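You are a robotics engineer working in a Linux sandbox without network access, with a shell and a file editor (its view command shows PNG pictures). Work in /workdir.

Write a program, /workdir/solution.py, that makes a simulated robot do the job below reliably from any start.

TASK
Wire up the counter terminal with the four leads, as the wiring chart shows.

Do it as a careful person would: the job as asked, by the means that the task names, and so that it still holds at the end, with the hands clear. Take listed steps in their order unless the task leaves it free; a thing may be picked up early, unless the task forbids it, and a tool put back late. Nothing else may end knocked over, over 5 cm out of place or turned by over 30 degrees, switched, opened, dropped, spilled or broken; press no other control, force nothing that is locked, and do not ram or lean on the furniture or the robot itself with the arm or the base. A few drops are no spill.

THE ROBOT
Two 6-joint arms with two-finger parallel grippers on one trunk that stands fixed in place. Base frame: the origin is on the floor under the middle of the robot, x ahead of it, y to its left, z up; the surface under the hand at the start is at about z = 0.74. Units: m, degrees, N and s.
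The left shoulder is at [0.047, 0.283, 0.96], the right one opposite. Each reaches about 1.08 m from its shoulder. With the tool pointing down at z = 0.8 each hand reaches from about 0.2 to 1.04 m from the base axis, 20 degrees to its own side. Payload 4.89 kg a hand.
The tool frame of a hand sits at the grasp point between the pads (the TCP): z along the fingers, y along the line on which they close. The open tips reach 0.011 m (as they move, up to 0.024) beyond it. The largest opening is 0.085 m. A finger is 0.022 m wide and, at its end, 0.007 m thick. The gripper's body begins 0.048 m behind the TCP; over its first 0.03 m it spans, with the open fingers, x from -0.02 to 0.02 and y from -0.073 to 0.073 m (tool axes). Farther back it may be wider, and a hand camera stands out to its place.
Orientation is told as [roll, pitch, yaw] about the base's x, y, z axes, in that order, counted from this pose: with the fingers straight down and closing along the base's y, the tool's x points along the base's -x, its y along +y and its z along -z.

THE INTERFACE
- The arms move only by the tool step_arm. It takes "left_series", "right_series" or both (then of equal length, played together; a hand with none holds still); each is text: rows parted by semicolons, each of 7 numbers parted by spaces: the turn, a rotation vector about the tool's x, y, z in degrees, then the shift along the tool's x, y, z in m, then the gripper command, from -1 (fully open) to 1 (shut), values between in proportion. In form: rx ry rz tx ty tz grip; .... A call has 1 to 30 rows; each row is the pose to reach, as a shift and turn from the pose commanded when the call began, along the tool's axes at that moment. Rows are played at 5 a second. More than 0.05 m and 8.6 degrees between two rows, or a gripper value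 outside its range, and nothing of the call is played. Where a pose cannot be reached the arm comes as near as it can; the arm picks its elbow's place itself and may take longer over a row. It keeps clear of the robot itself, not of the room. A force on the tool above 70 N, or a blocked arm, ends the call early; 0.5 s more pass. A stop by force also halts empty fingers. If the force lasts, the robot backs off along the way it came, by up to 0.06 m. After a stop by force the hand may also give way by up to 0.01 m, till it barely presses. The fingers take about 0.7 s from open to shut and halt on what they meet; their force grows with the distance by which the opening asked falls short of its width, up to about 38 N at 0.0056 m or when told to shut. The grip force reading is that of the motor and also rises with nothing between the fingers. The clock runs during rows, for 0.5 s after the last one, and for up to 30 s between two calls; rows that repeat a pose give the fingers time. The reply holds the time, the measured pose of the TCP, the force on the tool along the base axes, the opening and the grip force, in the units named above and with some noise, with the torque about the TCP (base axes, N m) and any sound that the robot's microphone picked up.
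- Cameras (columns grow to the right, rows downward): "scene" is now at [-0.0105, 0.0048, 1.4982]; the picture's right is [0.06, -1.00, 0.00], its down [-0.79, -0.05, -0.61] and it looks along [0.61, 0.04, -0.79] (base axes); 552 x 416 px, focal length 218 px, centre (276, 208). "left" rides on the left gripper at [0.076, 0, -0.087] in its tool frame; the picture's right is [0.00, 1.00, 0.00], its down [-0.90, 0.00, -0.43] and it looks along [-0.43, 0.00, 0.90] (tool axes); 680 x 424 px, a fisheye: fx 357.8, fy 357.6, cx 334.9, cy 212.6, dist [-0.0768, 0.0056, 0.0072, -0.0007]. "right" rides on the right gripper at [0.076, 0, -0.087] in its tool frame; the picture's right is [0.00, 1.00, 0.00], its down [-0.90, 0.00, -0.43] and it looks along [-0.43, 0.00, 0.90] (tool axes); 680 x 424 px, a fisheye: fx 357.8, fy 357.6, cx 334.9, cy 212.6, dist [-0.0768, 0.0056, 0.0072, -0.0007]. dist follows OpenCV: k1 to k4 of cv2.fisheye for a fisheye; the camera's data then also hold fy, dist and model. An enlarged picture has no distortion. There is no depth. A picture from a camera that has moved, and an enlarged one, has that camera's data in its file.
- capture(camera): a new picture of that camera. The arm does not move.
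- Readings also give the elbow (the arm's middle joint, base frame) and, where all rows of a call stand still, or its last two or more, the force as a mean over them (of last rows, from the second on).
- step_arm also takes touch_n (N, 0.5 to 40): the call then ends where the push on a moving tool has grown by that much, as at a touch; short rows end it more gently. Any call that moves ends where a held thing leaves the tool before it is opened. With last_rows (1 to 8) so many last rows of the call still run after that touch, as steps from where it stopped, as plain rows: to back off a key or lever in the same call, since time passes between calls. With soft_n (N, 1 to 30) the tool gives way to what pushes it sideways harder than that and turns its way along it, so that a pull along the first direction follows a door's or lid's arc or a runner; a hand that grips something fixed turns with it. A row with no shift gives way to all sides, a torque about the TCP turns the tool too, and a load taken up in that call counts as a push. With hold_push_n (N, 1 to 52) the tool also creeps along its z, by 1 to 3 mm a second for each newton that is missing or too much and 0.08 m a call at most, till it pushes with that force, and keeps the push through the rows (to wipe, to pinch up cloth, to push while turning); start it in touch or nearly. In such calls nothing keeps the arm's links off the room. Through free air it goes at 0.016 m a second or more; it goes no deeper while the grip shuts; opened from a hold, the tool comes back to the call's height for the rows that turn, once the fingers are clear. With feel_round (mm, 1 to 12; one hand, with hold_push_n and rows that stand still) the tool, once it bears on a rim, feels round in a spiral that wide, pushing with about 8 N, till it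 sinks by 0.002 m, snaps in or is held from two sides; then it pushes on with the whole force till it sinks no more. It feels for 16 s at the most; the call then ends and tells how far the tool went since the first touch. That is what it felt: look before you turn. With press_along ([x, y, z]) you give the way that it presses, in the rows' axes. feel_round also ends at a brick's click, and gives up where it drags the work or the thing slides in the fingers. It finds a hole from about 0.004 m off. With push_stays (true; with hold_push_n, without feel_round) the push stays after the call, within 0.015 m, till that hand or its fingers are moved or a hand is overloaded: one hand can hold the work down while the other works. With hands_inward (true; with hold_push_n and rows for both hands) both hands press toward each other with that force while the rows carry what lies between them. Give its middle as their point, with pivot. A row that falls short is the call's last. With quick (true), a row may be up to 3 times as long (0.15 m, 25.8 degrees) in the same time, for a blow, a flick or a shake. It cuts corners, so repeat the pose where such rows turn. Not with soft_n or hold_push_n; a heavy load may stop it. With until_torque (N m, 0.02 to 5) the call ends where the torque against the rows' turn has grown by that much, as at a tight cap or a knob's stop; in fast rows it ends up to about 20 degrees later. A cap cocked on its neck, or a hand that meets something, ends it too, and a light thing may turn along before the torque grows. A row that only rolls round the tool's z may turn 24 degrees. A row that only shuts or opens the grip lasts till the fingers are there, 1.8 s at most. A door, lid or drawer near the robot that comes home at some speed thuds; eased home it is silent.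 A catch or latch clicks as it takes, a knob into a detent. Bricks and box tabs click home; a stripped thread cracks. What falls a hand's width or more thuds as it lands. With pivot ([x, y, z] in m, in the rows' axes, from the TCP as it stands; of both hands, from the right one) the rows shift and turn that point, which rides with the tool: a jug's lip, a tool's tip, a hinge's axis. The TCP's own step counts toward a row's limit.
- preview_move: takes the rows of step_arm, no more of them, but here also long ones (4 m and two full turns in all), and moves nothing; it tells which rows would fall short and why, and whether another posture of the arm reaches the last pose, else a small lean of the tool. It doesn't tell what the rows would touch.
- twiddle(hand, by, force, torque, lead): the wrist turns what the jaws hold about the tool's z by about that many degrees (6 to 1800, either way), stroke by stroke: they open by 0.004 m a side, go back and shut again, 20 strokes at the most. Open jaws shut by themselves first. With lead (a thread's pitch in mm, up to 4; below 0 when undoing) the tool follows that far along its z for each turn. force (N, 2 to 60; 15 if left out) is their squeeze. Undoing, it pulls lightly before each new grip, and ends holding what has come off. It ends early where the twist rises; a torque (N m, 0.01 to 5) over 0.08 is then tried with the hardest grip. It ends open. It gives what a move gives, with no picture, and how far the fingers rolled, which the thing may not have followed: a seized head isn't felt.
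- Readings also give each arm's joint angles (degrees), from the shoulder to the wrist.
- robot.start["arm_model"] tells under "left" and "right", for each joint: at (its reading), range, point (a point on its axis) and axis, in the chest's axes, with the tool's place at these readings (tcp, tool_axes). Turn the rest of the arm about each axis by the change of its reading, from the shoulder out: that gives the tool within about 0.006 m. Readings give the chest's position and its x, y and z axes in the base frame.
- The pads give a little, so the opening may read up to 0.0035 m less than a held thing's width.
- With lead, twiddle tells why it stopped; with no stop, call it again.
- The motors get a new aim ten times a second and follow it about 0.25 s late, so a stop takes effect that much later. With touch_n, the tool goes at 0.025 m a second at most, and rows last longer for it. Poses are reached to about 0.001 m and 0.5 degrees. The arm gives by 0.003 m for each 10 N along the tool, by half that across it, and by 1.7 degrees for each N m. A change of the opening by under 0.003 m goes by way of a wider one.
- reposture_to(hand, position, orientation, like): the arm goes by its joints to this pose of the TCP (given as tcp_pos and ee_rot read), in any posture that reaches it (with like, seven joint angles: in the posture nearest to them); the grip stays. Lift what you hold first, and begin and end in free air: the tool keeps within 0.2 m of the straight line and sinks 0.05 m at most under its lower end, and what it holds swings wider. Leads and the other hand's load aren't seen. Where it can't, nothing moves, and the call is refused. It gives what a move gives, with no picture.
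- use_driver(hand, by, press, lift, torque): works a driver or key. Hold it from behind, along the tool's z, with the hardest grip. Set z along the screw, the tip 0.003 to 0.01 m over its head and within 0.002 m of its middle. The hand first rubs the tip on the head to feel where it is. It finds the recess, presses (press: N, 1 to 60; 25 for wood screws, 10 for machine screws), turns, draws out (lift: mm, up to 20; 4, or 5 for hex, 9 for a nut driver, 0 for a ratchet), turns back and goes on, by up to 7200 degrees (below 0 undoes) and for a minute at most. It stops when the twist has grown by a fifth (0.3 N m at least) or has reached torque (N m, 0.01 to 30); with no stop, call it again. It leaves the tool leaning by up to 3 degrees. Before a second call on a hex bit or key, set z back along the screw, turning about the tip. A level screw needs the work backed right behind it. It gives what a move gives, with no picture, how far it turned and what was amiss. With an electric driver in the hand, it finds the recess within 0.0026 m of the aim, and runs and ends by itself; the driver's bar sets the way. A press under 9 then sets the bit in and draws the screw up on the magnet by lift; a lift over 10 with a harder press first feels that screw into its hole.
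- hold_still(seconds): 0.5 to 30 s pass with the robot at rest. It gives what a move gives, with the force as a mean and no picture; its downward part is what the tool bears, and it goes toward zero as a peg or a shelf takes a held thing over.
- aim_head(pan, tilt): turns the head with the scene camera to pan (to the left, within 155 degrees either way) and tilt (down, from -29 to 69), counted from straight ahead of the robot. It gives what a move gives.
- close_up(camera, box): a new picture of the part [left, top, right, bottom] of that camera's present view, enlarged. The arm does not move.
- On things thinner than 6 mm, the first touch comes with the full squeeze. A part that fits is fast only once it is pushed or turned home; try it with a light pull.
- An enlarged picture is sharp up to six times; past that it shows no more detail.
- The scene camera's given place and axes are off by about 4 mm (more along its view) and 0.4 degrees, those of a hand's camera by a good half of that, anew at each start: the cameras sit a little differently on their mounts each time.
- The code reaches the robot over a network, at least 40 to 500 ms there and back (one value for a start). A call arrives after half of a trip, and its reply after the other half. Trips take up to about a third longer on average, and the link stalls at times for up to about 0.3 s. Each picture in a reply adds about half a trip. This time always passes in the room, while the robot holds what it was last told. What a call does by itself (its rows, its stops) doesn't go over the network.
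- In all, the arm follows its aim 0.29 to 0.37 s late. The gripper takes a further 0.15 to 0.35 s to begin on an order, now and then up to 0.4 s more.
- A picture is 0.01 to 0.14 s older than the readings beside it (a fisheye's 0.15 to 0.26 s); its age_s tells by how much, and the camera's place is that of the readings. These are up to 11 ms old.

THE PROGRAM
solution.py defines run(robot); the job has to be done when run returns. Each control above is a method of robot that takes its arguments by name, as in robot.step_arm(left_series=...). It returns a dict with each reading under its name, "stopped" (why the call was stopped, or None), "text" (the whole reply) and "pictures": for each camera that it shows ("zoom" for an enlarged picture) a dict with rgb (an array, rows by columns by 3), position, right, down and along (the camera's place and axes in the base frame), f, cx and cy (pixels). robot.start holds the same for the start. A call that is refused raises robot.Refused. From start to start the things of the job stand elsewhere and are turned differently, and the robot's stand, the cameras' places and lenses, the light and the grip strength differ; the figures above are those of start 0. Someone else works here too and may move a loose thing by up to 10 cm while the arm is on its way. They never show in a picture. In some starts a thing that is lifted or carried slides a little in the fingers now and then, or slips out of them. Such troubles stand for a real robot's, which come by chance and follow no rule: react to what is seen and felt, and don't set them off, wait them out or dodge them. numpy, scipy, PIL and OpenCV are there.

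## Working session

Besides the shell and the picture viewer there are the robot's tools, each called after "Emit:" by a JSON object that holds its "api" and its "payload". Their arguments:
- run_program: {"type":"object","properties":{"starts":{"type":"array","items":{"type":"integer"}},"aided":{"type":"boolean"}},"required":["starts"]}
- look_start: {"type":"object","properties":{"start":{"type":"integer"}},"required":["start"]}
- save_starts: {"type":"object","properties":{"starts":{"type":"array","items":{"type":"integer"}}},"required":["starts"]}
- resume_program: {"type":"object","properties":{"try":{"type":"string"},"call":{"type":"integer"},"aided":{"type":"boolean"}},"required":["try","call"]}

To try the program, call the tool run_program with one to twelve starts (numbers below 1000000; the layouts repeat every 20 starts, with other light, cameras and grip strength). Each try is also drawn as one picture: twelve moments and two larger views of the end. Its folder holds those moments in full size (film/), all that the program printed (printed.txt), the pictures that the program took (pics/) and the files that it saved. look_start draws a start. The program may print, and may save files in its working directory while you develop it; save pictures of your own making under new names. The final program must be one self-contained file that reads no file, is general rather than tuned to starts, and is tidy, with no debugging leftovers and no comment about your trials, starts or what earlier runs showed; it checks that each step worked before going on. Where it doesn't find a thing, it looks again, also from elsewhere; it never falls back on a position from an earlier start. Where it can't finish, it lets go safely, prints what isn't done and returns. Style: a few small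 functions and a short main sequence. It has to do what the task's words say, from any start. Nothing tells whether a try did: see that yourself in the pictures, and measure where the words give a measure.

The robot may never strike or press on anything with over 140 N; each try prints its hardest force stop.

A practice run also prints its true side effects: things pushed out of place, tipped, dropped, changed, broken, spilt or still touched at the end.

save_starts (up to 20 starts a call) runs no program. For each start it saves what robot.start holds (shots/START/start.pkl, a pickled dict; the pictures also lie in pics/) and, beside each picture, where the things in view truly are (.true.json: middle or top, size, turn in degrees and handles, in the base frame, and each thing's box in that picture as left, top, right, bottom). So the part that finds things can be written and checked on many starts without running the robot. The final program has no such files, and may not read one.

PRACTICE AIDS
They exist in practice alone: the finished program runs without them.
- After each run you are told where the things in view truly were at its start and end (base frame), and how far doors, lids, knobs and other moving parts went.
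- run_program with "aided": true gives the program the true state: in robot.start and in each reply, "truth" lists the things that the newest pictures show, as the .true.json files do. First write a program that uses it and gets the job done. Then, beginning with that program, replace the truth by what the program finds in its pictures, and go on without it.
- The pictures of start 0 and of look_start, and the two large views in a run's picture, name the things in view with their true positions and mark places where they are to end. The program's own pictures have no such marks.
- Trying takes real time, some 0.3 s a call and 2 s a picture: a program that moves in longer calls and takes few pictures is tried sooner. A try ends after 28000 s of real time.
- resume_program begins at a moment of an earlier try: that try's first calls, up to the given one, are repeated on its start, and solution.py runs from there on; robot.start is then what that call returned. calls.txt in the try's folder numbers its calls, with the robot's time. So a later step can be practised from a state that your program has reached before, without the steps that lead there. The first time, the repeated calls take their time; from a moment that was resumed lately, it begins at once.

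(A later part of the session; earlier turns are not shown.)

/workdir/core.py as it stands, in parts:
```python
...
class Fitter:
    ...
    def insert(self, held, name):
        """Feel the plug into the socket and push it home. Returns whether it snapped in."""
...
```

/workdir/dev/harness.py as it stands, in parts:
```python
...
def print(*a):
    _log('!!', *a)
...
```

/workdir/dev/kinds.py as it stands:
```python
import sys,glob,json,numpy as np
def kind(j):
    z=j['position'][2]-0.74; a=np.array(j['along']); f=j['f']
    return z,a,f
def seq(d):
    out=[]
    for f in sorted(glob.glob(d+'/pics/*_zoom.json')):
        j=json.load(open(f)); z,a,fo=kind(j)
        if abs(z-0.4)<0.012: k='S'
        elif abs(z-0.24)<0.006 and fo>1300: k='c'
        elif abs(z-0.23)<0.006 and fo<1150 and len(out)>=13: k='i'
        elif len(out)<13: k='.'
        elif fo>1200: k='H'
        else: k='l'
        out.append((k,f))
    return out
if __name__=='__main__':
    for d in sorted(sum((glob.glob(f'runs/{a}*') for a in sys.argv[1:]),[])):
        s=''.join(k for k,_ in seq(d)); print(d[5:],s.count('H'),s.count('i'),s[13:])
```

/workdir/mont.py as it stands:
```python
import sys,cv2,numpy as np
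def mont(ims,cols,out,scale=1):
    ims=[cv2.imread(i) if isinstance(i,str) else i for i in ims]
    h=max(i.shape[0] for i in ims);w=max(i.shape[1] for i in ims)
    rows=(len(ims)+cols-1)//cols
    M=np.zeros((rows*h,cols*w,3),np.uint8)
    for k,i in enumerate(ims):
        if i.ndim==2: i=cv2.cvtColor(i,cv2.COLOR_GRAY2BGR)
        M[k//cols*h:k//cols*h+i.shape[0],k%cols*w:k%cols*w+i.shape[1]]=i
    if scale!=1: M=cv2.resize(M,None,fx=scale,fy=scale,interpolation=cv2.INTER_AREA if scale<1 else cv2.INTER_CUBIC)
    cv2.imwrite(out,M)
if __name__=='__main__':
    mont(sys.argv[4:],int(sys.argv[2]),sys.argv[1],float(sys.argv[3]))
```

View /workdir/v/chk.png

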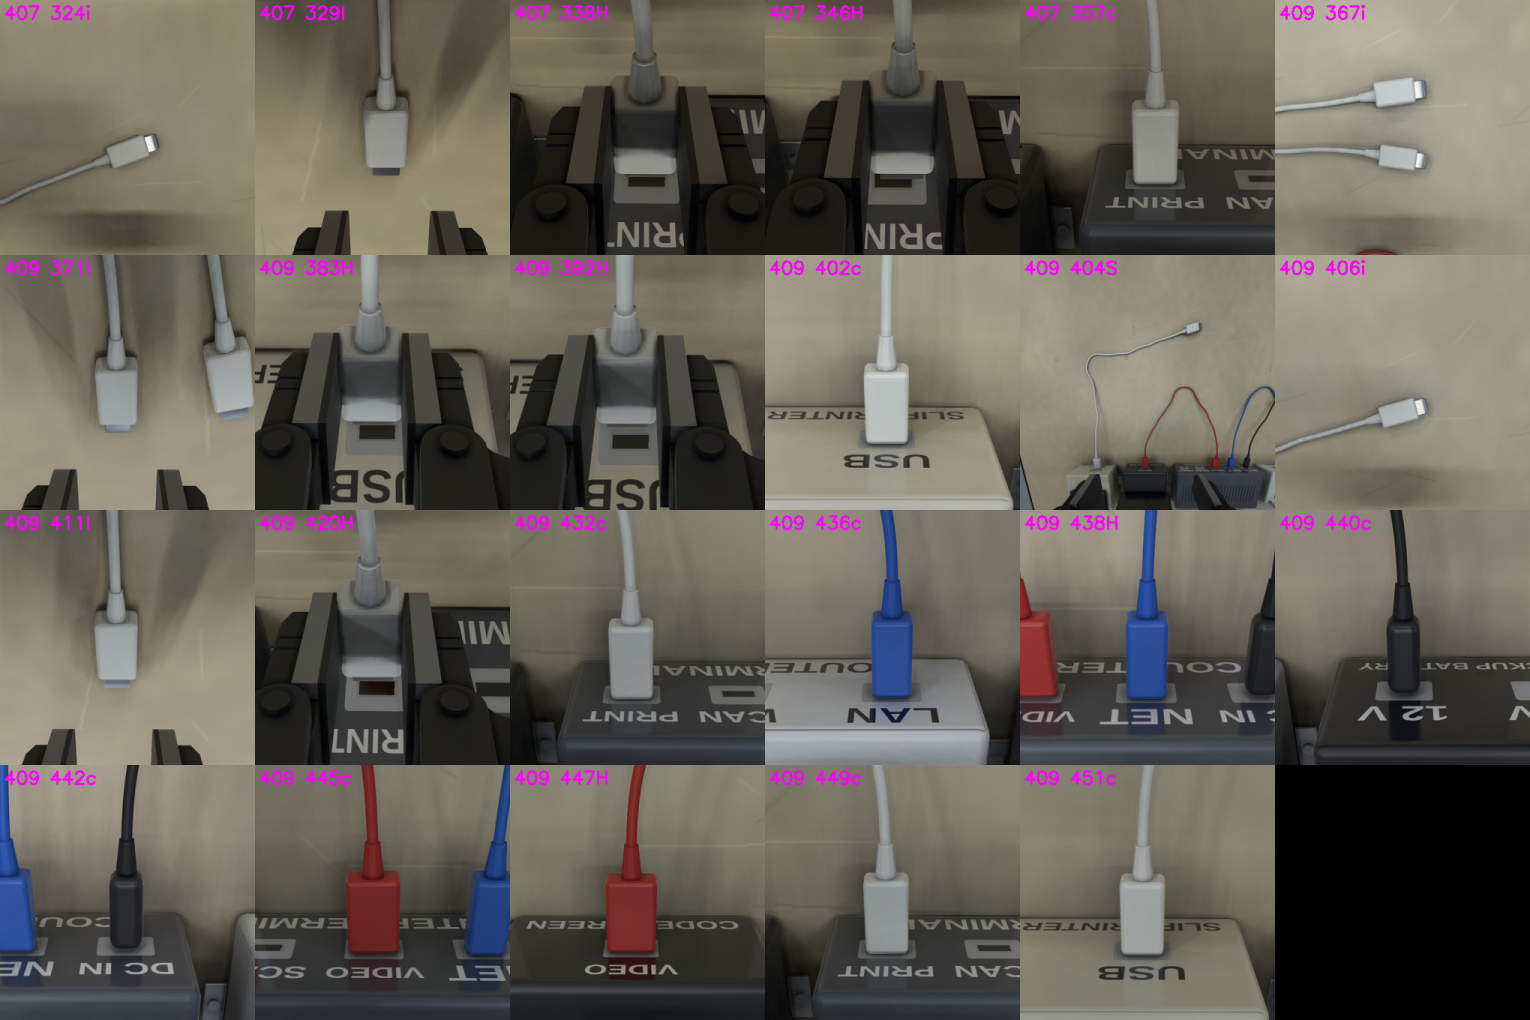

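Emit:
{"api": "run_program", "payload": {"starts": [731562,58214,904377,316890,47731,650952,222615,818436,139729,573046,991097,405983]}}

```text
start 731562: the program ran to its end; ended at 796 s after 364 calls; force stops 0; side effects: none; picture: runs/019_start731562/film.png
truly, at the start (base frame, m): black power lead middle [0.572, 0.185, 0.743]; black power plug middle [0.523, 0.051, 0.746], turned 170.0 degrees; black power plug middle [0.57, 0.042, 0.746], turned 175.0 degrees; blue network lead middle [0.598, 0.276, 0.743]; blue network plug middle [0.66, 0.156, 0.747], turned -143.0 degrees; blue network plug middle [0.697, 0.186, 0.747], turned -143.0 degrees; red video lead middle [0.544, -0.183, 0.742]; red video plug middle [0.558, -0.051, 0.746], turned -17.0 degrees; red video plug middle [0.604, -0.065, 0.746], turned -17.0 degrees; white printer lead middle [0.462, -0.177, 0.742]; white printer plug middle [0.424, -0.034, 0.746], turned 6.0 degrees; white printer plug middle [0.472, -0.03, 0.746], turned 6.0 degrees
truly, at the end (base frame, m): black power lead middle [0.602, 0.202, 0.772]; black power plug middle [0.713, 0.088, 0.781], turned -90.0 degrees; black power plug middle [0.713, 0.327, 0.781], turned -89.0 degrees; blue network lead middle [0.595, 0.147, 0.758]; blue network plug middle [0.715, 0.044, 0.78], turned -90.0 degrees; blue network plug middle [0.715, 0.235, 0.78], turned -90.0 degrees; red video lead middle [0.593, -0.1, 0.761]; red video plug middle [0.713, 0.0, 0.781], turned -90.0 degrees; red video plug middle [0.713, -0.2, 0.781], turned -91.0 degrees; white printer lead middle [0.582, -0.212, 0.761]; white printer plug middle [0.713, -0.088, 0.781], turned -90.0 degrees; white printer plug middle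 [0.713, -0.335, 0.781], turned -91.0 degrees

start 58214: the program ran to its end; ended at 1449 s after 661 calls; force stops 0; side effects: none; picture: runs/019_start58214/film.png
truly, at the start (base frame, m): black power lead middle [0.425, 0.225, 0.742]; black power plug middle [0.475, 0.091, 0.746], turned -150.0 degrees; black power plug middle [0.516, 0.115, 0.746], turned -150.0 degrees; blue network lead middle [0.688, 0.215, 0.742]; blue network plug middle [0.622, 0.107, 0.747], turned 146.0 degrees; blue network plug middle [0.662, 0.08, 0.747], turned 146.0 degrees; red video lead middle [0.603, -0.143, 0.743]; red video plug middle [0.651, -0.019, 0.746], turned -31.0 degrees; red video plug middle [0.692, -0.044, 0.746], turned -31.0 degrees; white printer lead middle [0.534, -0.204, 0.743]; white printer plug middle [0.443, -0.087, 0.746], turned 28.0 degrees; white printer plug middle [0.486, -0.064, 0.746], turned 28.0 degrees
truly, at the end (base frame, m): black power lead middle [0.586, 0.208, 0.761]; black power plug middle [0.713, 0.088, 0.781], turned -90.0 degrees; black power plug middle [0.713, 0.327, 0.781], turned -90.0 degrees; blue network lead middle [0.593, 0.129, 0.76]; blue network plug middle [0.715, 0.044, 0.78], turned -90.0 degrees; blue network plug middle [0.715, 0.235, 0.78], turned -90.0 degrees; red video lead middle [0.594, -0.111, 0.76]; red video plug middle [0.713, -0.001, 0.78], turned -87.0 degrees; red video plug middle [0.713, -0.201, 0.78], turned -86.0 degrees; white printer lead middle [0.613, -0.253, 0.755]; white printer plug middle [0.435, -0.23, 0.748], turned 70.0 degrees; white printer plug middle [0.713, -0.334, 0.78], turned -93.0 degrees
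Trying again: the fingers did not close on the white plug alone.
Not done: the white lead is not in terminal PRINT.

start 904377: the program ran to its end; ended at 758 s after 351 calls; force stops 0; side effects: none; picture: runs/019_start904377/film.png
truly, at the start (base frame, m): black power lead middle [0.533, 0.236, 0.744]; black power plug middle [0.43, 0.134, 0.746], turned 144.0 degrees; black power plug middle [0.471, 0.111, 0.746], turned 142.0 degrees; blue network lead middle [0.593, 0.275, 0.745]; blue network plug middle [0.641, 0.151, 0.747], turned -146.0 degrees; blue network plug middle [0.683, 0.173, 0.747], turned -149.0 degrees; red video lead middle [0.624, -0.134, 0.744]; red video plug middle [0.619, 0.002, 0.746], turned -17.0 degrees; red video plug middle [0.665, -0.012, 0.746], turned -17.0 degrees; white printer lead middle [0.589, -0.228, 0.742]; white printer plug middle [0.55, -0.086, 0.746], turned 6.0 degrees; white printer plug middle [0.597, -0.081, 0.746], turned 6.0 degrees
truly, at the end (base frame, m): black power lead middle [0.632, 0.206, 0.784]; black power plug middle [0.713, 0.088, 0.781], turned -9.0 degrees; black power plug middle [0.713, 0.326, 0.781], turned -87.0 degrees; blue network lead middle [0.63, 0.182, 0.772]; blue network plug middle [0.715, 0.045, 0.78], turned -92.0 degrees; blue network plug middle [0.715, 0.235, 0.78], turned -90.0 degrees; red video lead middle [0.594, -0.108, 0.762]; red video plug middle [0.713, 0.0, 0.781], turned -90.0 degrees; red video plug middle [0.713, -0.2, 0.781], turned -91.0 degrees; white printer lead middle [0.582, -0.212, 0.76]; white printer plug middle [0.713, -0.088, 0.781], turned -90.0 degrees; white printer plug middle [0.713, -0.335, 0.781], turned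 -90.0 degrees

start 316890: the program ran to its end; ended at 778 s after 377 calls; force stops 0; side effects: none; picture: runs/019_start316890/film.png
truly, at the start (base frame, m): black power lead middle [0.546, 0.076, 0.742]; black power plug middle [0.548, -0.067, 0.746], turned -169.0 degrees; black power plug middle [0.595, -0.058, 0.746], turned -169.0 degrees; blue network lead middle [0.804, 0.137, 0.742]; blue network plug middle [0.772, 0.015, 0.747], turned 162.0 degrees; blue network plug middle [0.817, 0.0, 0.747], turned 162.0 degrees; red video lead middle [0.644, -0.329, 0.745]; red video plug middle [0.696, -0.206, 0.746], turned -35.0 degrees; red video plug middle [0.735, -0.234, 0.746], turned -34.0 degrees; white printer lead middle [0.609, -0.32, 0.742]; white printer plug middle [0.534, -0.193, 0.746], turned 17.0 degrees; white printer plug middle [0.579, -0.174, 0.746], turned 21.0 degrees
truly, at the end (base frame, m): black power lead middle [0.687, 0.108, 0.761]; black power plug middle [0.813, -0.012, 0.781], turned -90.0 degrees; black power plug middle [0.813, 0.227, 0.781], turned -90.0 degrees; blue network lead middle [0.694, 0.027, 0.759]; blue network plug middle [0.815, -0.056, 0.78], turned -90.0 degrees; blue network plug middle [0.815, 0.135, 0.78], turned -90.0 degrees; red video lead middle [0.693, -0.2, 0.761]; red video plug middle [0.813, -0.1, 0.78], turned -90.0 degrees; red video plug middle [0.813, -0.3, 0.781], turned -91.0 degrees; white printer lead middle [0.682, -0.311, 0.76]; white printer plug middle [0.813, -0.188, 0.781], turned -90.0 degrees; white printer plug middle [0.813, -0.435, 0.781], turned -91.0 degrees

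start 47731: the program ran to its end; ended at 730 s after 370 calls; force stops 0; side effects: none; picture: runs/019_start47731/film.png
truly, at the start (base frame, m): black power lead middle [0.69, 0.156, 0.743]; black power plug middle [0.651, 0.024, 0.746], turned 162.0 degrees; black power plug middle [0.697, 0.01, 0.746], turned 162.0 degrees; blue network lead middle [0.712, 0.233, 0.742]; blue network plug middle [0.674, 0.104, 0.747], turned 174.0 degrees; blue network plug middle [0.722, 0.099, 0.747], turned 174.0 degrees; red video lead middle [0.713, -0.302, 0.742]; red video plug middle [0.753, -0.175, 0.746], turned -28.0 degrees; red video plug middle [0.795, -0.198, 0.746], turned -28.0 degrees; white printer lead middle [0.583, -0.273, 0.742]; white printer plug middle [0.56, -0.127, 0.746], turned 0.0 degrees; white printer plug middle [0.608, -0.127, 0.746], turned 0.0 degrees
truly, at the end (base frame, m): black power lead middle [0.687, 0.197, 0.76]; black power plug middle [0.813, 0.088, 0.781], turned -90.0 degrees; black power plug middle [0.813, 0.326, 0.781], turned -89.0 degrees; blue network lead middle [0.692, 0.14, 0.76]; blue network plug middle [0.815, 0.044, 0.781], turned -90.0 degrees; blue network plug middle [0.815, 0.235, 0.781], turned -90.0 degrees; red video lead middle [0.693, -0.101, 0.761]; red video plug middle [0.813, 0.0, 0.781], turned -89.0 degrees; red video plug middle [0.813, -0.2, 0.781], turned -90.0 degrees; white printer lead middle [0.682, -0.211, 0.761]; white printer plug middle [0.813, -0.088, 0.781], turned -90.0 degrees; white printer plug middle [0.813, -0.335, 0.781], turned -91.0 degrees

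start 650952: the program ran to its end; ended at 731 s after 379 calls; force stops 0; side effects: none; picture: runs/019_start650952/film.png
truly, at the start (base frame, m): black power lead middle [0.54, 0.327, 0.743]; black power plug middle [0.499, 0.184, 0.746], turned 170.0 degrees; black power plug middle [0.538, 0.192, 0.746], turned 169.0 degrees; blue network lead middle [0.607, 0.264, 0.742]; blue network plug middle [0.622, 0.132, 0.747], turned -167.0 degrees; blue network plug middle [0.669, 0.144, 0.747], turned -162.0 degrees; red video lead middle [0.589, -0.083, 0.742]; red video plug middle [0.562, 0.047, 0.746], turned 1.0 degrees; red video plug middle [0.61, 0.048, 0.746], turned 1.0 degrees; white printer lead middle [0.502, -0.148, 0.742]; white printer plug middle [0.476, -0.003, 0.746], turned 1.0 degrees; white printer plug middle [0.524, -0.002, 0.746], turned 1.0 degrees
truly, at the end (base frame, m): black power lead middle [0.586, 0.308, 0.761]; black power plug middle [0.713, 0.188, 0.781], turned -90.0 degrees; black power plug middle [0.713, 0.427, 0.781], turned -90.0 degrees; blue network lead middle [0.592, 0.239, 0.76]; blue network plug middle [0.715, 0.144, 0.781], turned -91.0 degrees; blue network plug middle [0.715, 0.335, 0.78], turned -90.0 degrees; red video lead middle [0.593, 0.0, 0.761]; red video plug middle [0.713, 0.1, 0.781], turned -90.0 degrees; red video plug middle [0.713, -0.1, 0.781], turned -91.0 degrees; white printer lead middle [0.582, -0.113, 0.761]; white printer plug middle [0.713, 0.012, 0.781], turned -90.0 degrees; white printer plug middle [0.713, -0.235, 0.781], turned -89.0 degrees; camera head middle [0.445, -0.735, 0.764], turned -90.0 degrees; parcel guide middle [0.585, -0.735, 0.749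], turned -90.0 degrees

start 222615: the program ran to its end; ended at 1147 s after 503 calls; force stops 0; side effects: none; picture: runs/019_start222615/film.png
truly, at the start (base frame, m): black power lead middle [0.587, 0.261, 0.742]; black power plug middle [0.601, 0.119, 0.746], turned -165.0 degrees; black power plug middle [0.648, 0.132, 0.746], turned -165.0 degrees; blue network lead middle [0.741, 0.391, 0.742]; blue network plug middle [0.676, 0.273, 0.747], turned 162.0 degrees; blue network plug middle [0.722, 0.258, 0.747], turned 162.0 degrees; red video lead middle [0.722, -0.191, 0.742]; red video plug middle [0.761, -0.064, 0.746], turned -28.0 degrees; red video plug middle [0.803, -0.086, 0.746], turned -28.0 degrees; white printer lead middle [0.729, -0.054, 0.743]; white printer plug middle [0.711, 0.077, 0.746], turned 21.0 degrees; white printer plug middle [0.756, 0.095, 0.746], turned 21.0 degrees
truly, at the end (base frame, m): black power lead middle [0.686, 0.307, 0.761]; black power plug middle [0.813, 0.188, 0.781], turned -90.0 degrees; black power plug middle [0.813, 0.427, 0.781], turned -90.0 degrees; blue network lead middle [0.692, 0.24, 0.76]; blue network plug middle [0.815, 0.144, 0.781], turned -90.0 degrees; blue network plug middle [0.815, 0.335, 0.781], turned -90.0 degrees; red video lead middle [0.709, -0.002, 0.765]; red video plug middle [0.813, -0.099, 0.781], turned -92.0 degrees; red video plug middle [0.813, 0.1, 0.781], turned -89.0 degrees; white printer lead middle [0.686, -0.09, 0.759]; white printer plug middle [0.813, 0.012, 0.781], turned -89.0 degrees; white printer plug middle [0.813, -0.234, 0.78], turned -91.0 degrees; camera head middle [0.545, -0.735, 0.764], turned -90.0 degrees

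start 818436: the program ran to its end; ended at 675 s after 341 calls; force stops 0; side effects: none; picture: runs/019_start818436/film.png
truly, at the start (base frame, m): black power lead middle [0.469, 0.17, 0.742]; black power plug middle [0.5, 0.031, 0.746], turned -158.0 degrees; black power plug middle [0.545, 0.049, 0.746], turned -158.0 degrees; blue network lead middle [0.595, 0.256, 0.742]; blue network plug middle [0.543, 0.132, 0.747], turned 168.0 degrees; blue network plug middle [0.59, 0.122, 0.747], turned 168.0 degrees; red video lead middle [0.656, -0.249, 0.746]; red video plug middle [0.638, -0.119, 0.746], turned -3.0 degrees; red video plug middle [0.686, -0.122, 0.746], turned -3.0 degrees; white printer lead middle [0.671, -0.413, 0.742]; white printer plug middle [0.62, -0.274, 0.746], turned 11.0 degrees; white printer plug middle [0.668, -0.265, 0.746], turned 11.0 degrees
truly, at the end (base frame, m): black power lead middle [0.586, 0.208, 0.761]; black power plug middle [0.713, 0.088, 0.781], turned -90.0 degrees; black power plug middle [0.713, 0.327, 0.781], turned -90.0 degrees; blue network lead middle [0.592, 0.139, 0.76]; blue network plug middle [0.715, 0.044, 0.781], turned -90.0 degrees; blue network plug middle [0.715, 0.235, 0.781], turned -90.0 degrees; red video lead middle [0.592, -0.101, 0.764]; red video plug middle [0.713, 0.0, 0.781], turned -90.0 degrees; red video plug middle [0.713, -0.2, 0.781], turned -91.0 degrees; white printer lead middle [0.582, -0.21, 0.758]; white printer plug middle [0.713, -0.088, 0.781], turned -89.0 degrees; white printer plug middle [0.713, -0.335, 0.781], turned -91.0 degrees

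start 139729: the program ran to its end; ended at 767 s after 371 calls; force stops 0; side effects: none; picture: runs/019_start139729/film.png
truly, at the start (base frame, m): black power lead middle [0.552, 0.222, 0.742]; black power plug middle [0.461, 0.112, 0.746], turned 150.0 degrees; black power plug middle [0.502, 0.088, 0.746], turned 150.0 degrees; blue network lead middle [0.693, 0.341, 0.742]; blue network plug middle [0.643, 0.221, 0.747], turned 158.0 degrees; blue network plug middle [0.688, 0.203, 0.747], turned 158.0 degrees; red video lead middle [0.699, -0.204, 0.742]; red video plug middle [0.657, -0.081, 0.746], turned 14.0 degrees; red video plug middle [0.704, -0.069, 0.746], turned 14.0 degrees; white printer lead middle [0.508, -0.173, 0.742]; white printer plug middle [0.458, -0.034, 0.746], turned 11.0 degrees; white printer plug middle [0.505, -0.025, 0.746], turned 11.0 degrees
truly, at the end (base frame, m): black power lead middle [0.586, 0.208, 0.761]; black power plug middle [0.713, 0.088, 0.781], turned -90.0 degrees; black power plug middle [0.713, 0.327, 0.781], turned -90.0 degrees; blue network lead middle [0.593, 0.132, 0.76]; blue network plug middle [0.715, 0.044, 0.78], turned -90.0 degrees; blue network plug middle [0.715, 0.235, 0.78], turned -90.0 degrees; red video lead middle [0.593, -0.095, 0.76]; red video plug middle [0.713, 0.0, 0.78], turned -90.0 degrees; red video plug middle [0.713, -0.2, 0.78], turned -90.0 degrees; white printer lead middle [0.582, -0.212, 0.76]; white printer plug middle [0.713, -0.088, 0.781], turned -90.0 degrees; white printer plug middle [0.713, -0.335, 0.781], turned -90.0 degrees

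start 573046: the program ran to its end; ended at 715 s after 388 calls; force stops 0; side effects: none; picture: runs/019_start573046/film.png
truly, at the start (base frame, m): black power lead middle [0.613, 0.178, 0.742]; black power plug middle [0.544, 0.053, 0.746], turned 161.0 degrees; black power plug middle [0.589, 0.037, 0.746], turned 161.0 degrees; blue network lead middle [0.701, 0.334, 0.742]; blue network plug middle [0.673, 0.203, 0.747], turned 178.0 degrees; blue network plug middle [0.721, 0.201, 0.747], turned 178.0 degrees; red video lead middle [0.678, -0.294, 0.742]; red video plug middle [0.638, -0.168, 0.746], turned 7.0 degrees; red video plug middle [0.686, -0.162, 0.746], turned 7.0 degrees; white printer lead middle [0.615, -0.155, 0.742]; white printer plug middle [0.67, -0.054, 0.746], turned 6.0 degrees; white printer plug middle [0.718, -0.049, 0.746], turned 6.0 degrees
truly, at the end (base frame, m): black power lead middle [0.636, 0.207, 0.761]; black power plug middle [0.763, 0.088, 0.781], turned -90.0 degrees; black power plug middle [0.763, 0.327, 0.781], turned -90.0 degrees; blue network lead middle [0.642, 0.139, 0.76]; blue network plug middle [0.765, 0.044, 0.78], turned -90.0 degrees; blue network plug middle [0.765, 0.235, 0.78], turned -90.0 degrees; red video lead middle [0.643, -0.101, 0.761]; red video plug middle [0.763, 0.0, 0.781], turned -89.0 degrees; red video plug middle [0.763, -0.2, 0.781], turned -90.0 degrees; white printer lead middle [0.643, -0.185, 0.761]; white printer plug middle [0.763, -0.088, 0.781], turned -90.0 degrees; white printer plug middle [0.763, -0.335, 0.781], turned -90.0 degrees

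start 991097: the program ran to its end; ended at 850 s after 372 calls; force stops 0; side effects: none; picture: runs/019_start991097/film.png
truly, at the start (base frame, m): black power lead middle [0.533, 0.236, 0.744]; black power plug middle [0.43, 0.134, 0.746], turned 144.0 degrees; black power plug middle [0.471, 0.111, 0.746], turned 142.0 degrees; blue network lead middle [0.593, 0.275, 0.745]; blue network plug middle [0.641, 0.151, 0.747], turned -146.0 degrees; blue network plug middle [0.683, 0.173, 0.747], turned -149.0 degrees; red video lead middle [0.624, -0.134, 0.744]; red video plug middle [0.619, 0.002, 0.746], turned -17.0 degrees; red video plug middle [0.665, -0.012, 0.746], turned -17.0 degrees; white printer lead middle [0.589, -0.228, 0.742]; white printer plug middle [0.55, -0.086, 0.746], turned 6.0 degrees; white printer plug middle [0.597, -0.081, 0.746], turned 6.0 degrees
truly, at the end (base frame, m): black power lead middle [0.632, 0.207, 0.783]; black power plug middle [0.713, 0.088, 0.781], turned 44.0 degrees; black power plug middle [0.713, 0.326, 0.781], turned -88.0 degrees; blue network lead middle [0.628, 0.18, 0.772]; blue network plug middle [0.715, 0.045, 0.78], turned -92.0 degrees; blue network plug middle [0.715, 0.235, 0.78], turned -90.0 degrees; red video lead middle [0.594, -0.108, 0.762]; red video plug middle [0.713, 0.0, 0.781], turned -90.0 degrees; red video plug middle [0.713, -0.2, 0.781], turned -91.0 degrees; white printer lead middle [0.582, -0.211, 0.76]; white printer plug middle [0.713, -0.088, 0.781], turned -90.0 degrees; white printer plug middle [0.713, -0.335, 0.781], turned -90.0 degrees

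start 405983: the program ran to its end; ended at 869 s after 391 calls; force stops 0; side effects: none; picture: runs/019_start405983/film.png
truly, at the start (base frame, m): black power lead middle [0.67, 0.188, 0.742]; black power plug middle [0.684, 0.051, 0.746], turned -173.0 degrees; black power plug middle [0.731, 0.056, 0.746], turned -173.0 degrees; blue network lead middle [0.773, 0.329, 0.742]; blue network plug middle [0.713, 0.211, 0.747], turned 159.0 degrees; blue network plug middle [0.758, 0.194, 0.747], turned 159.0 degrees; red video lead middle [0.742, -0.23, 0.742]; red video plug middle [0.712, -0.101, 0.746], turned 3.0 degrees; red video plug middle [0.76, -0.099, 0.746], turned 3.0 degrees; white printer lead middle [0.566, -0.237, 0.742]; white printer plug middle [0.6, -0.093, 0.746], turned -23.0 degrees; white printer plug middle [0.644, -0.112, 0.746], turned -23.0 degrees
truly, at the end (base frame, m): black power lead middle [0.687, 0.202, 0.761]; black power plug middle [0.813, 0.088, 0.781], turned -90.0 degrees; black power plug middle [0.813, 0.327, 0.781], turned -90.0 degrees; blue network lead middle [0.692, 0.136, 0.76]; blue network plug middle [0.815, 0.044, 0.781], turned -90.0 degrees; blue network plug middle [0.815, 0.235, 0.781], turned -90.0 degrees; red video lead middle [0.693, -0.099, 0.762]; red video plug middle [0.813, 0.0, 0.781], turned -90.0 degrees; red video plug middle [0.813, -0.2, 0.781], turned -91.0 degrees; white printer lead middle [0.682, -0.211, 0.761]; white printer plug middle [0.813, -0.088, 0.781], turned -90.0 degrees; white printer plug middle [0.813, -0.335, 0.781], turned -91.0 degrees
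```

```bash
cd /workdir && python3 dev/kinds.py 019 && python3 - <<'E'
import sys; sys.path.insert(0,'dev')
from kinds import *
import cv2
from mont import mont
ims=[]
d='runs/019_start58214'
s=seq(d)
print(' '.join(k+f[-13:-10] for k,f in s[13:]))
E
```

```text
019_start139729 8 8 SSSSSSSSSSSilHcSilHcSilHcSilHcSilHcSilHcSilHcSilHccccccccc
019_start222615 8 17 SSSSSSSilHcSilHcSilHcSilHcSllHcSilHcSiSiSiSiSiSilSilSilSiSiSilHcSilHccccccccc
019_start316890 8 8 SSSSSSSSSSilHcSilHcSilHcSilHcSilHcSilHcSilHcSilHccccccccc
019_start405983 8 9 SSSSSSSSSSilSilHcSilHcSilHcSilHcSilHcSilHcSilHcSilHccccccccc
019_start47731 9 8 SSSSSSSSSSilHcSilHcSilHcSilHcSilHcSilHcSilHHcSilHccccccccc
019_start573046 8 8 SSSSSSSSSSilHcSilHcSilHcSilHcSilHcSilHcSilHcSilHccccccccc
019_start58214 11 19 SSSSSSSSSSSilHcSilHcSilHcSilHcSilHcSilHcSilHcSilSilSiSilSilHHSiSilSilSiSilHHSilSicccccccccccccccccccccccc
019_start650952 10 9 SSSSSSSSSilHcSilHHSilHcSilHcSilHcSilHcSilHcSilHcSilHccccccccc
019_start731562 8 8 SSSSSSSSSSilHcSilHcSilHcSilHcSilHcSilHcSilHcSilHccccccccc
019_start818436 8 9 SSSSSSSilHcSilHcSilHcSilHcSiSilHcSilHcSilHcSilHccccccccc
019_start904377 8 8 SSSSSSSSSilHcSilHcSilHcSilHcSilHcSilHcSilHcSilHccccccccc
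019_start991097 8 8 SSSSSSSSSSilHcSilHcSilHcSilHcSilHcSilHcSilHcSilHccccccccc
S041 S061 S081 S097 S117 S120 S140 S157 S174 S193 S196 i198 l204 H215 c227 S229 i231 l235 H244 c255 S257 i259 l263 H272 c283 S285 i287 l292 H301 c312 S315 i317 l321 H330 c340 S342 i345 l349 H357 c368 S370 i372 l377 H387 c400 S402 i404 l409 S424 i426 l431 S447 i449 S466 i468 l473 S483 i485 l491 H501 H503 S513 i515 S530 i532 l537 S552 i554 l559 S574 i576 S592 i595 l600 H611 H613 S622 i625 l630 S646 i648 c665 c667 c669 c671 c674 c676 c678 c680 c685 c687 c690 c692 c695 c697 c699 c701 c706 c708 c710 c712 c715 c717 c719 c721
```

View /workdir/runs/019_start58214/film.png

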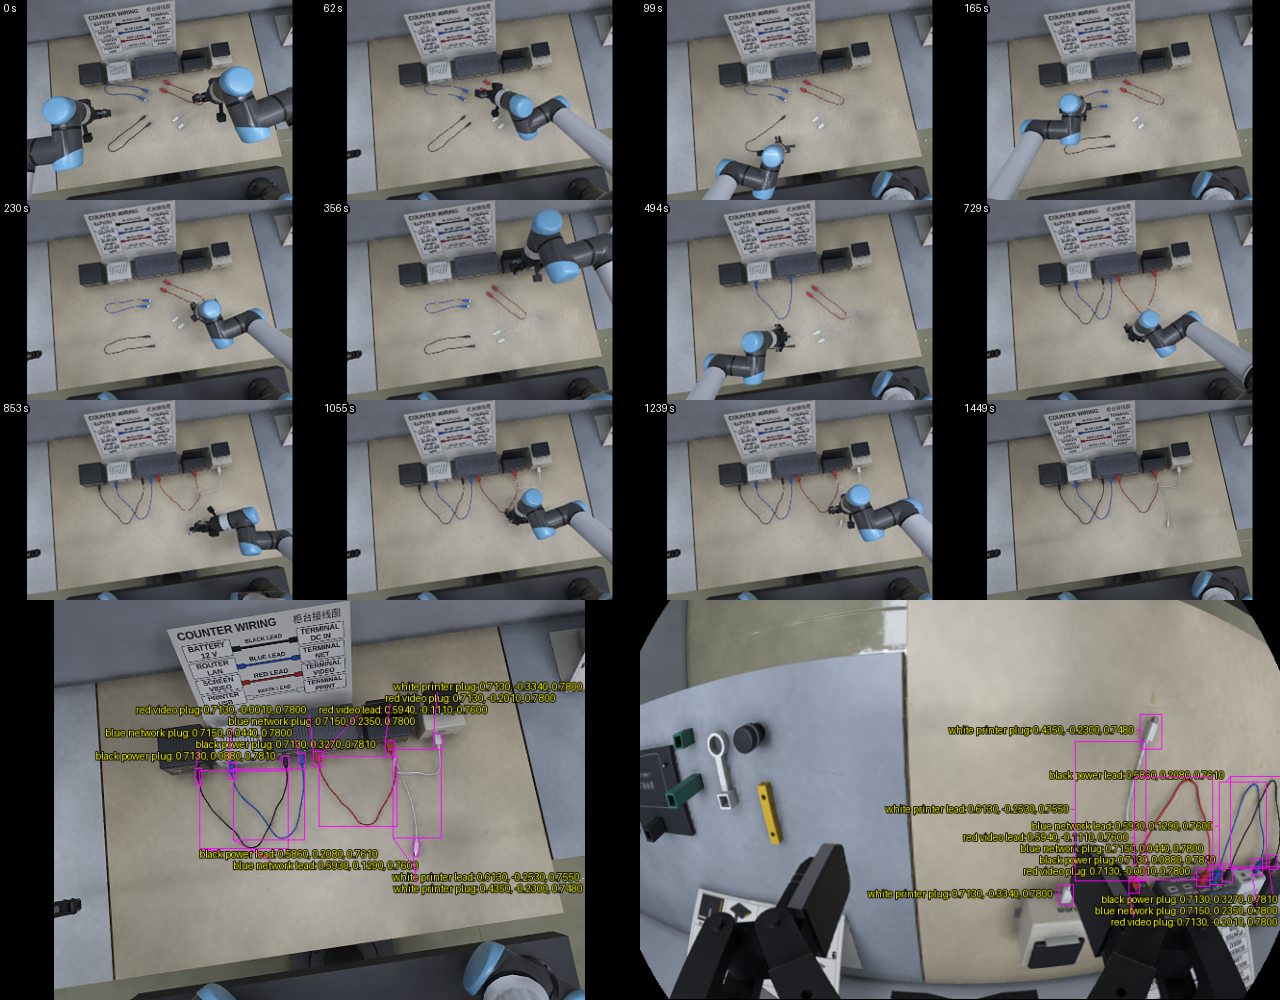

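```bash
cd /workdir && cat > dev/pk.py <<'E'
import sys; sys.path.insert(0,'.')
import cv2
from mont import mont
d='runs/'+sys.argv[3]; size=int(sys.argv[2]); ims=[]
for a in sys.argv[4:]:
    if '_' in a: d='runs/'+a; continue
    im=cv2.imread(f'{d}/pics/{int(a):03d}_zoom.png'); k=size/max(im.shape[:2]); im=cv2.resize(im,None,fx=k,fy=k,interpolation=cv2.INTER_AREA)
    cv2.putText(im,a,(5,20),0,0.6,(255,0,255),2); ims.append(im)
mont(ims,int(sys.argv[1]),'v/a.png')
E
python3 dev/pk.py 5 320 019_start58214 120 193 315 342 370 402 424 447 466 483 513 530 552 574 592 622 646
```

```text
(no output)
```

View /workdir/v/a.png

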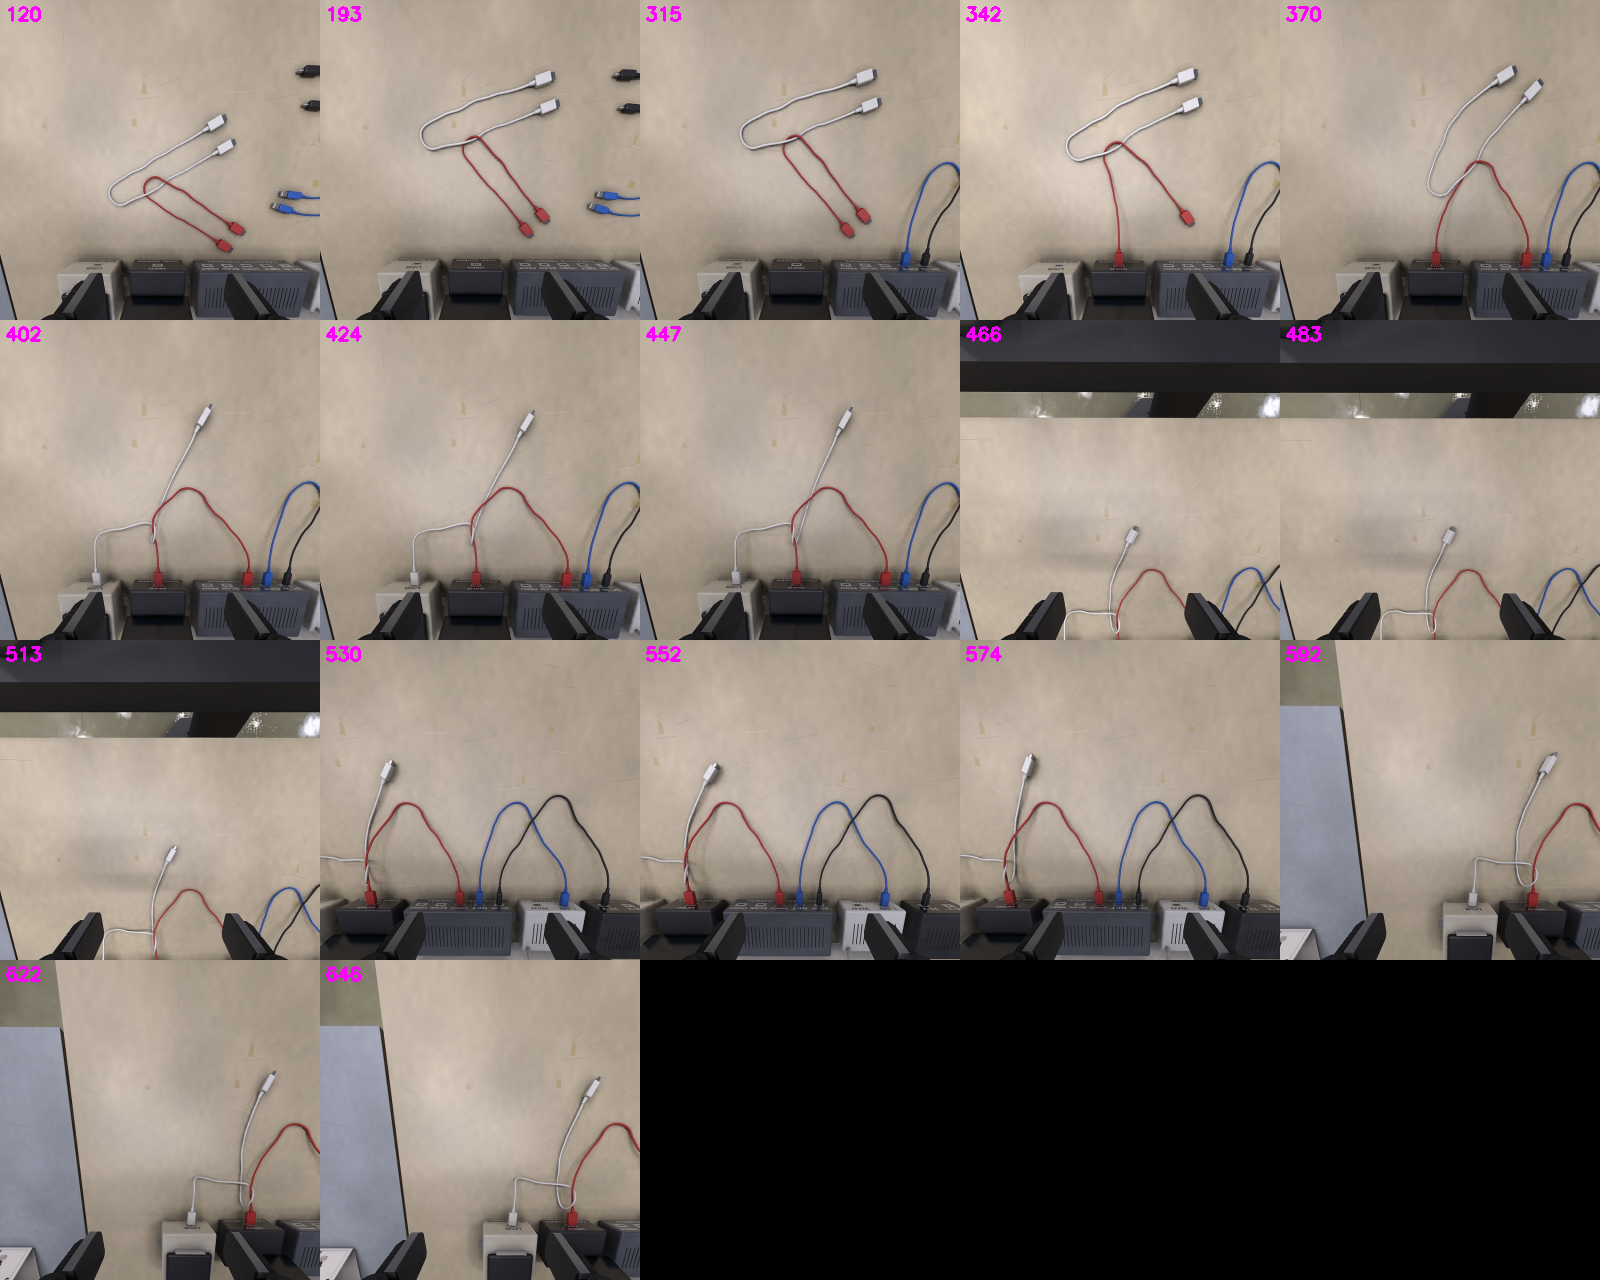

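```bash
cd /workdir && python3 - <<'E'
import sys; sys.path.insert(0,'dev')
from kinds import *
for d in ('runs/019_start222615','runs/019_start650952','runs/019_start405983'):
    print(' '.join(k+f[-13:-10] for k,f in seq(d)[13:-8]))
E
python3 dev/pk.py 6 260 019_start58214 409 431 473 491 501 537 559 600 611 630 648
```

```text
S044 S064 S083 S087 S104 S120 S124 i126 l132 H142 c155 S157 i159 l164 H173 c184 S186 i188 l194 H204 c215 S217 i219 l224 H233 c245 S249 l251 l254 H263 c273 S275 i278 l282 H290 c300 S302 i304 S320 i322 S338 i340 S356 i358 S373 i375 S390 i392 l408 S410 i412 l428 S430 i432 l448 S450 i452 S468 i470 S485 i487 l492 H499 c508 S510 i512 l518 H529 c538
S042 S060 S078 S094 S109 S113 S131 S146 S149 i151 l156 H166 c177 S179 i182 l186 H195 H197 S205 i207 l211 H220 c231 S233 i235 l241 H253 c262 S264 i267 l272 H280 c292 S296 i298 l302 H313 c324 S326 i328 l333 H341 c351 S353 i355 l359 H367 c377 S379 i381 l387 H396 c407
S041 S061 S078 S095 S112 S116 S132 S149 S166 S169 i171 l176 S192 i195 l199 H208 c219 S221 i223 l228 H237 c247 S249 i251 l257 H269 c279 S281 i284 l289 H300 c310 S314 i316 l320 H328 c338 S340 i342 l346 H354 c366 S368 i370 l374 H383 c393 S395 i397 l402 H411 c421
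```

View /workdir/v/a.png

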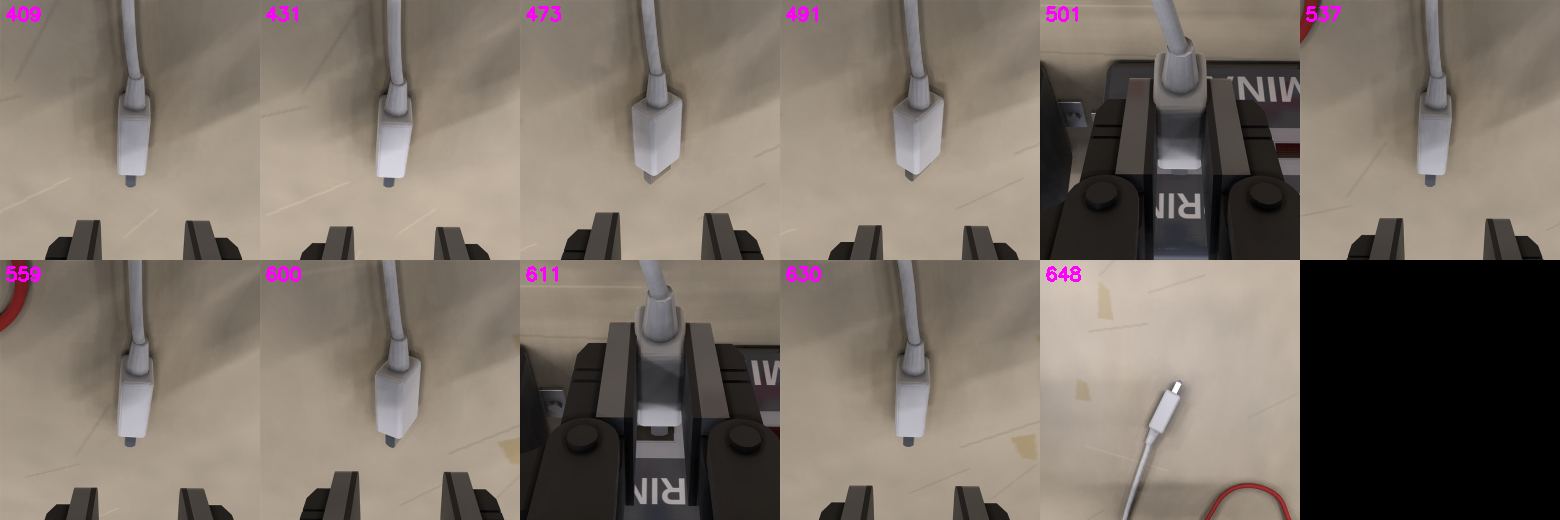

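```bash
cd /workdir && python3 dev/pk.py 6 265 019_start222615 87 104 120 275 302 304 320 338 356 373 390 392 408 410 430 450 468 485
```

```text
(no output)
```

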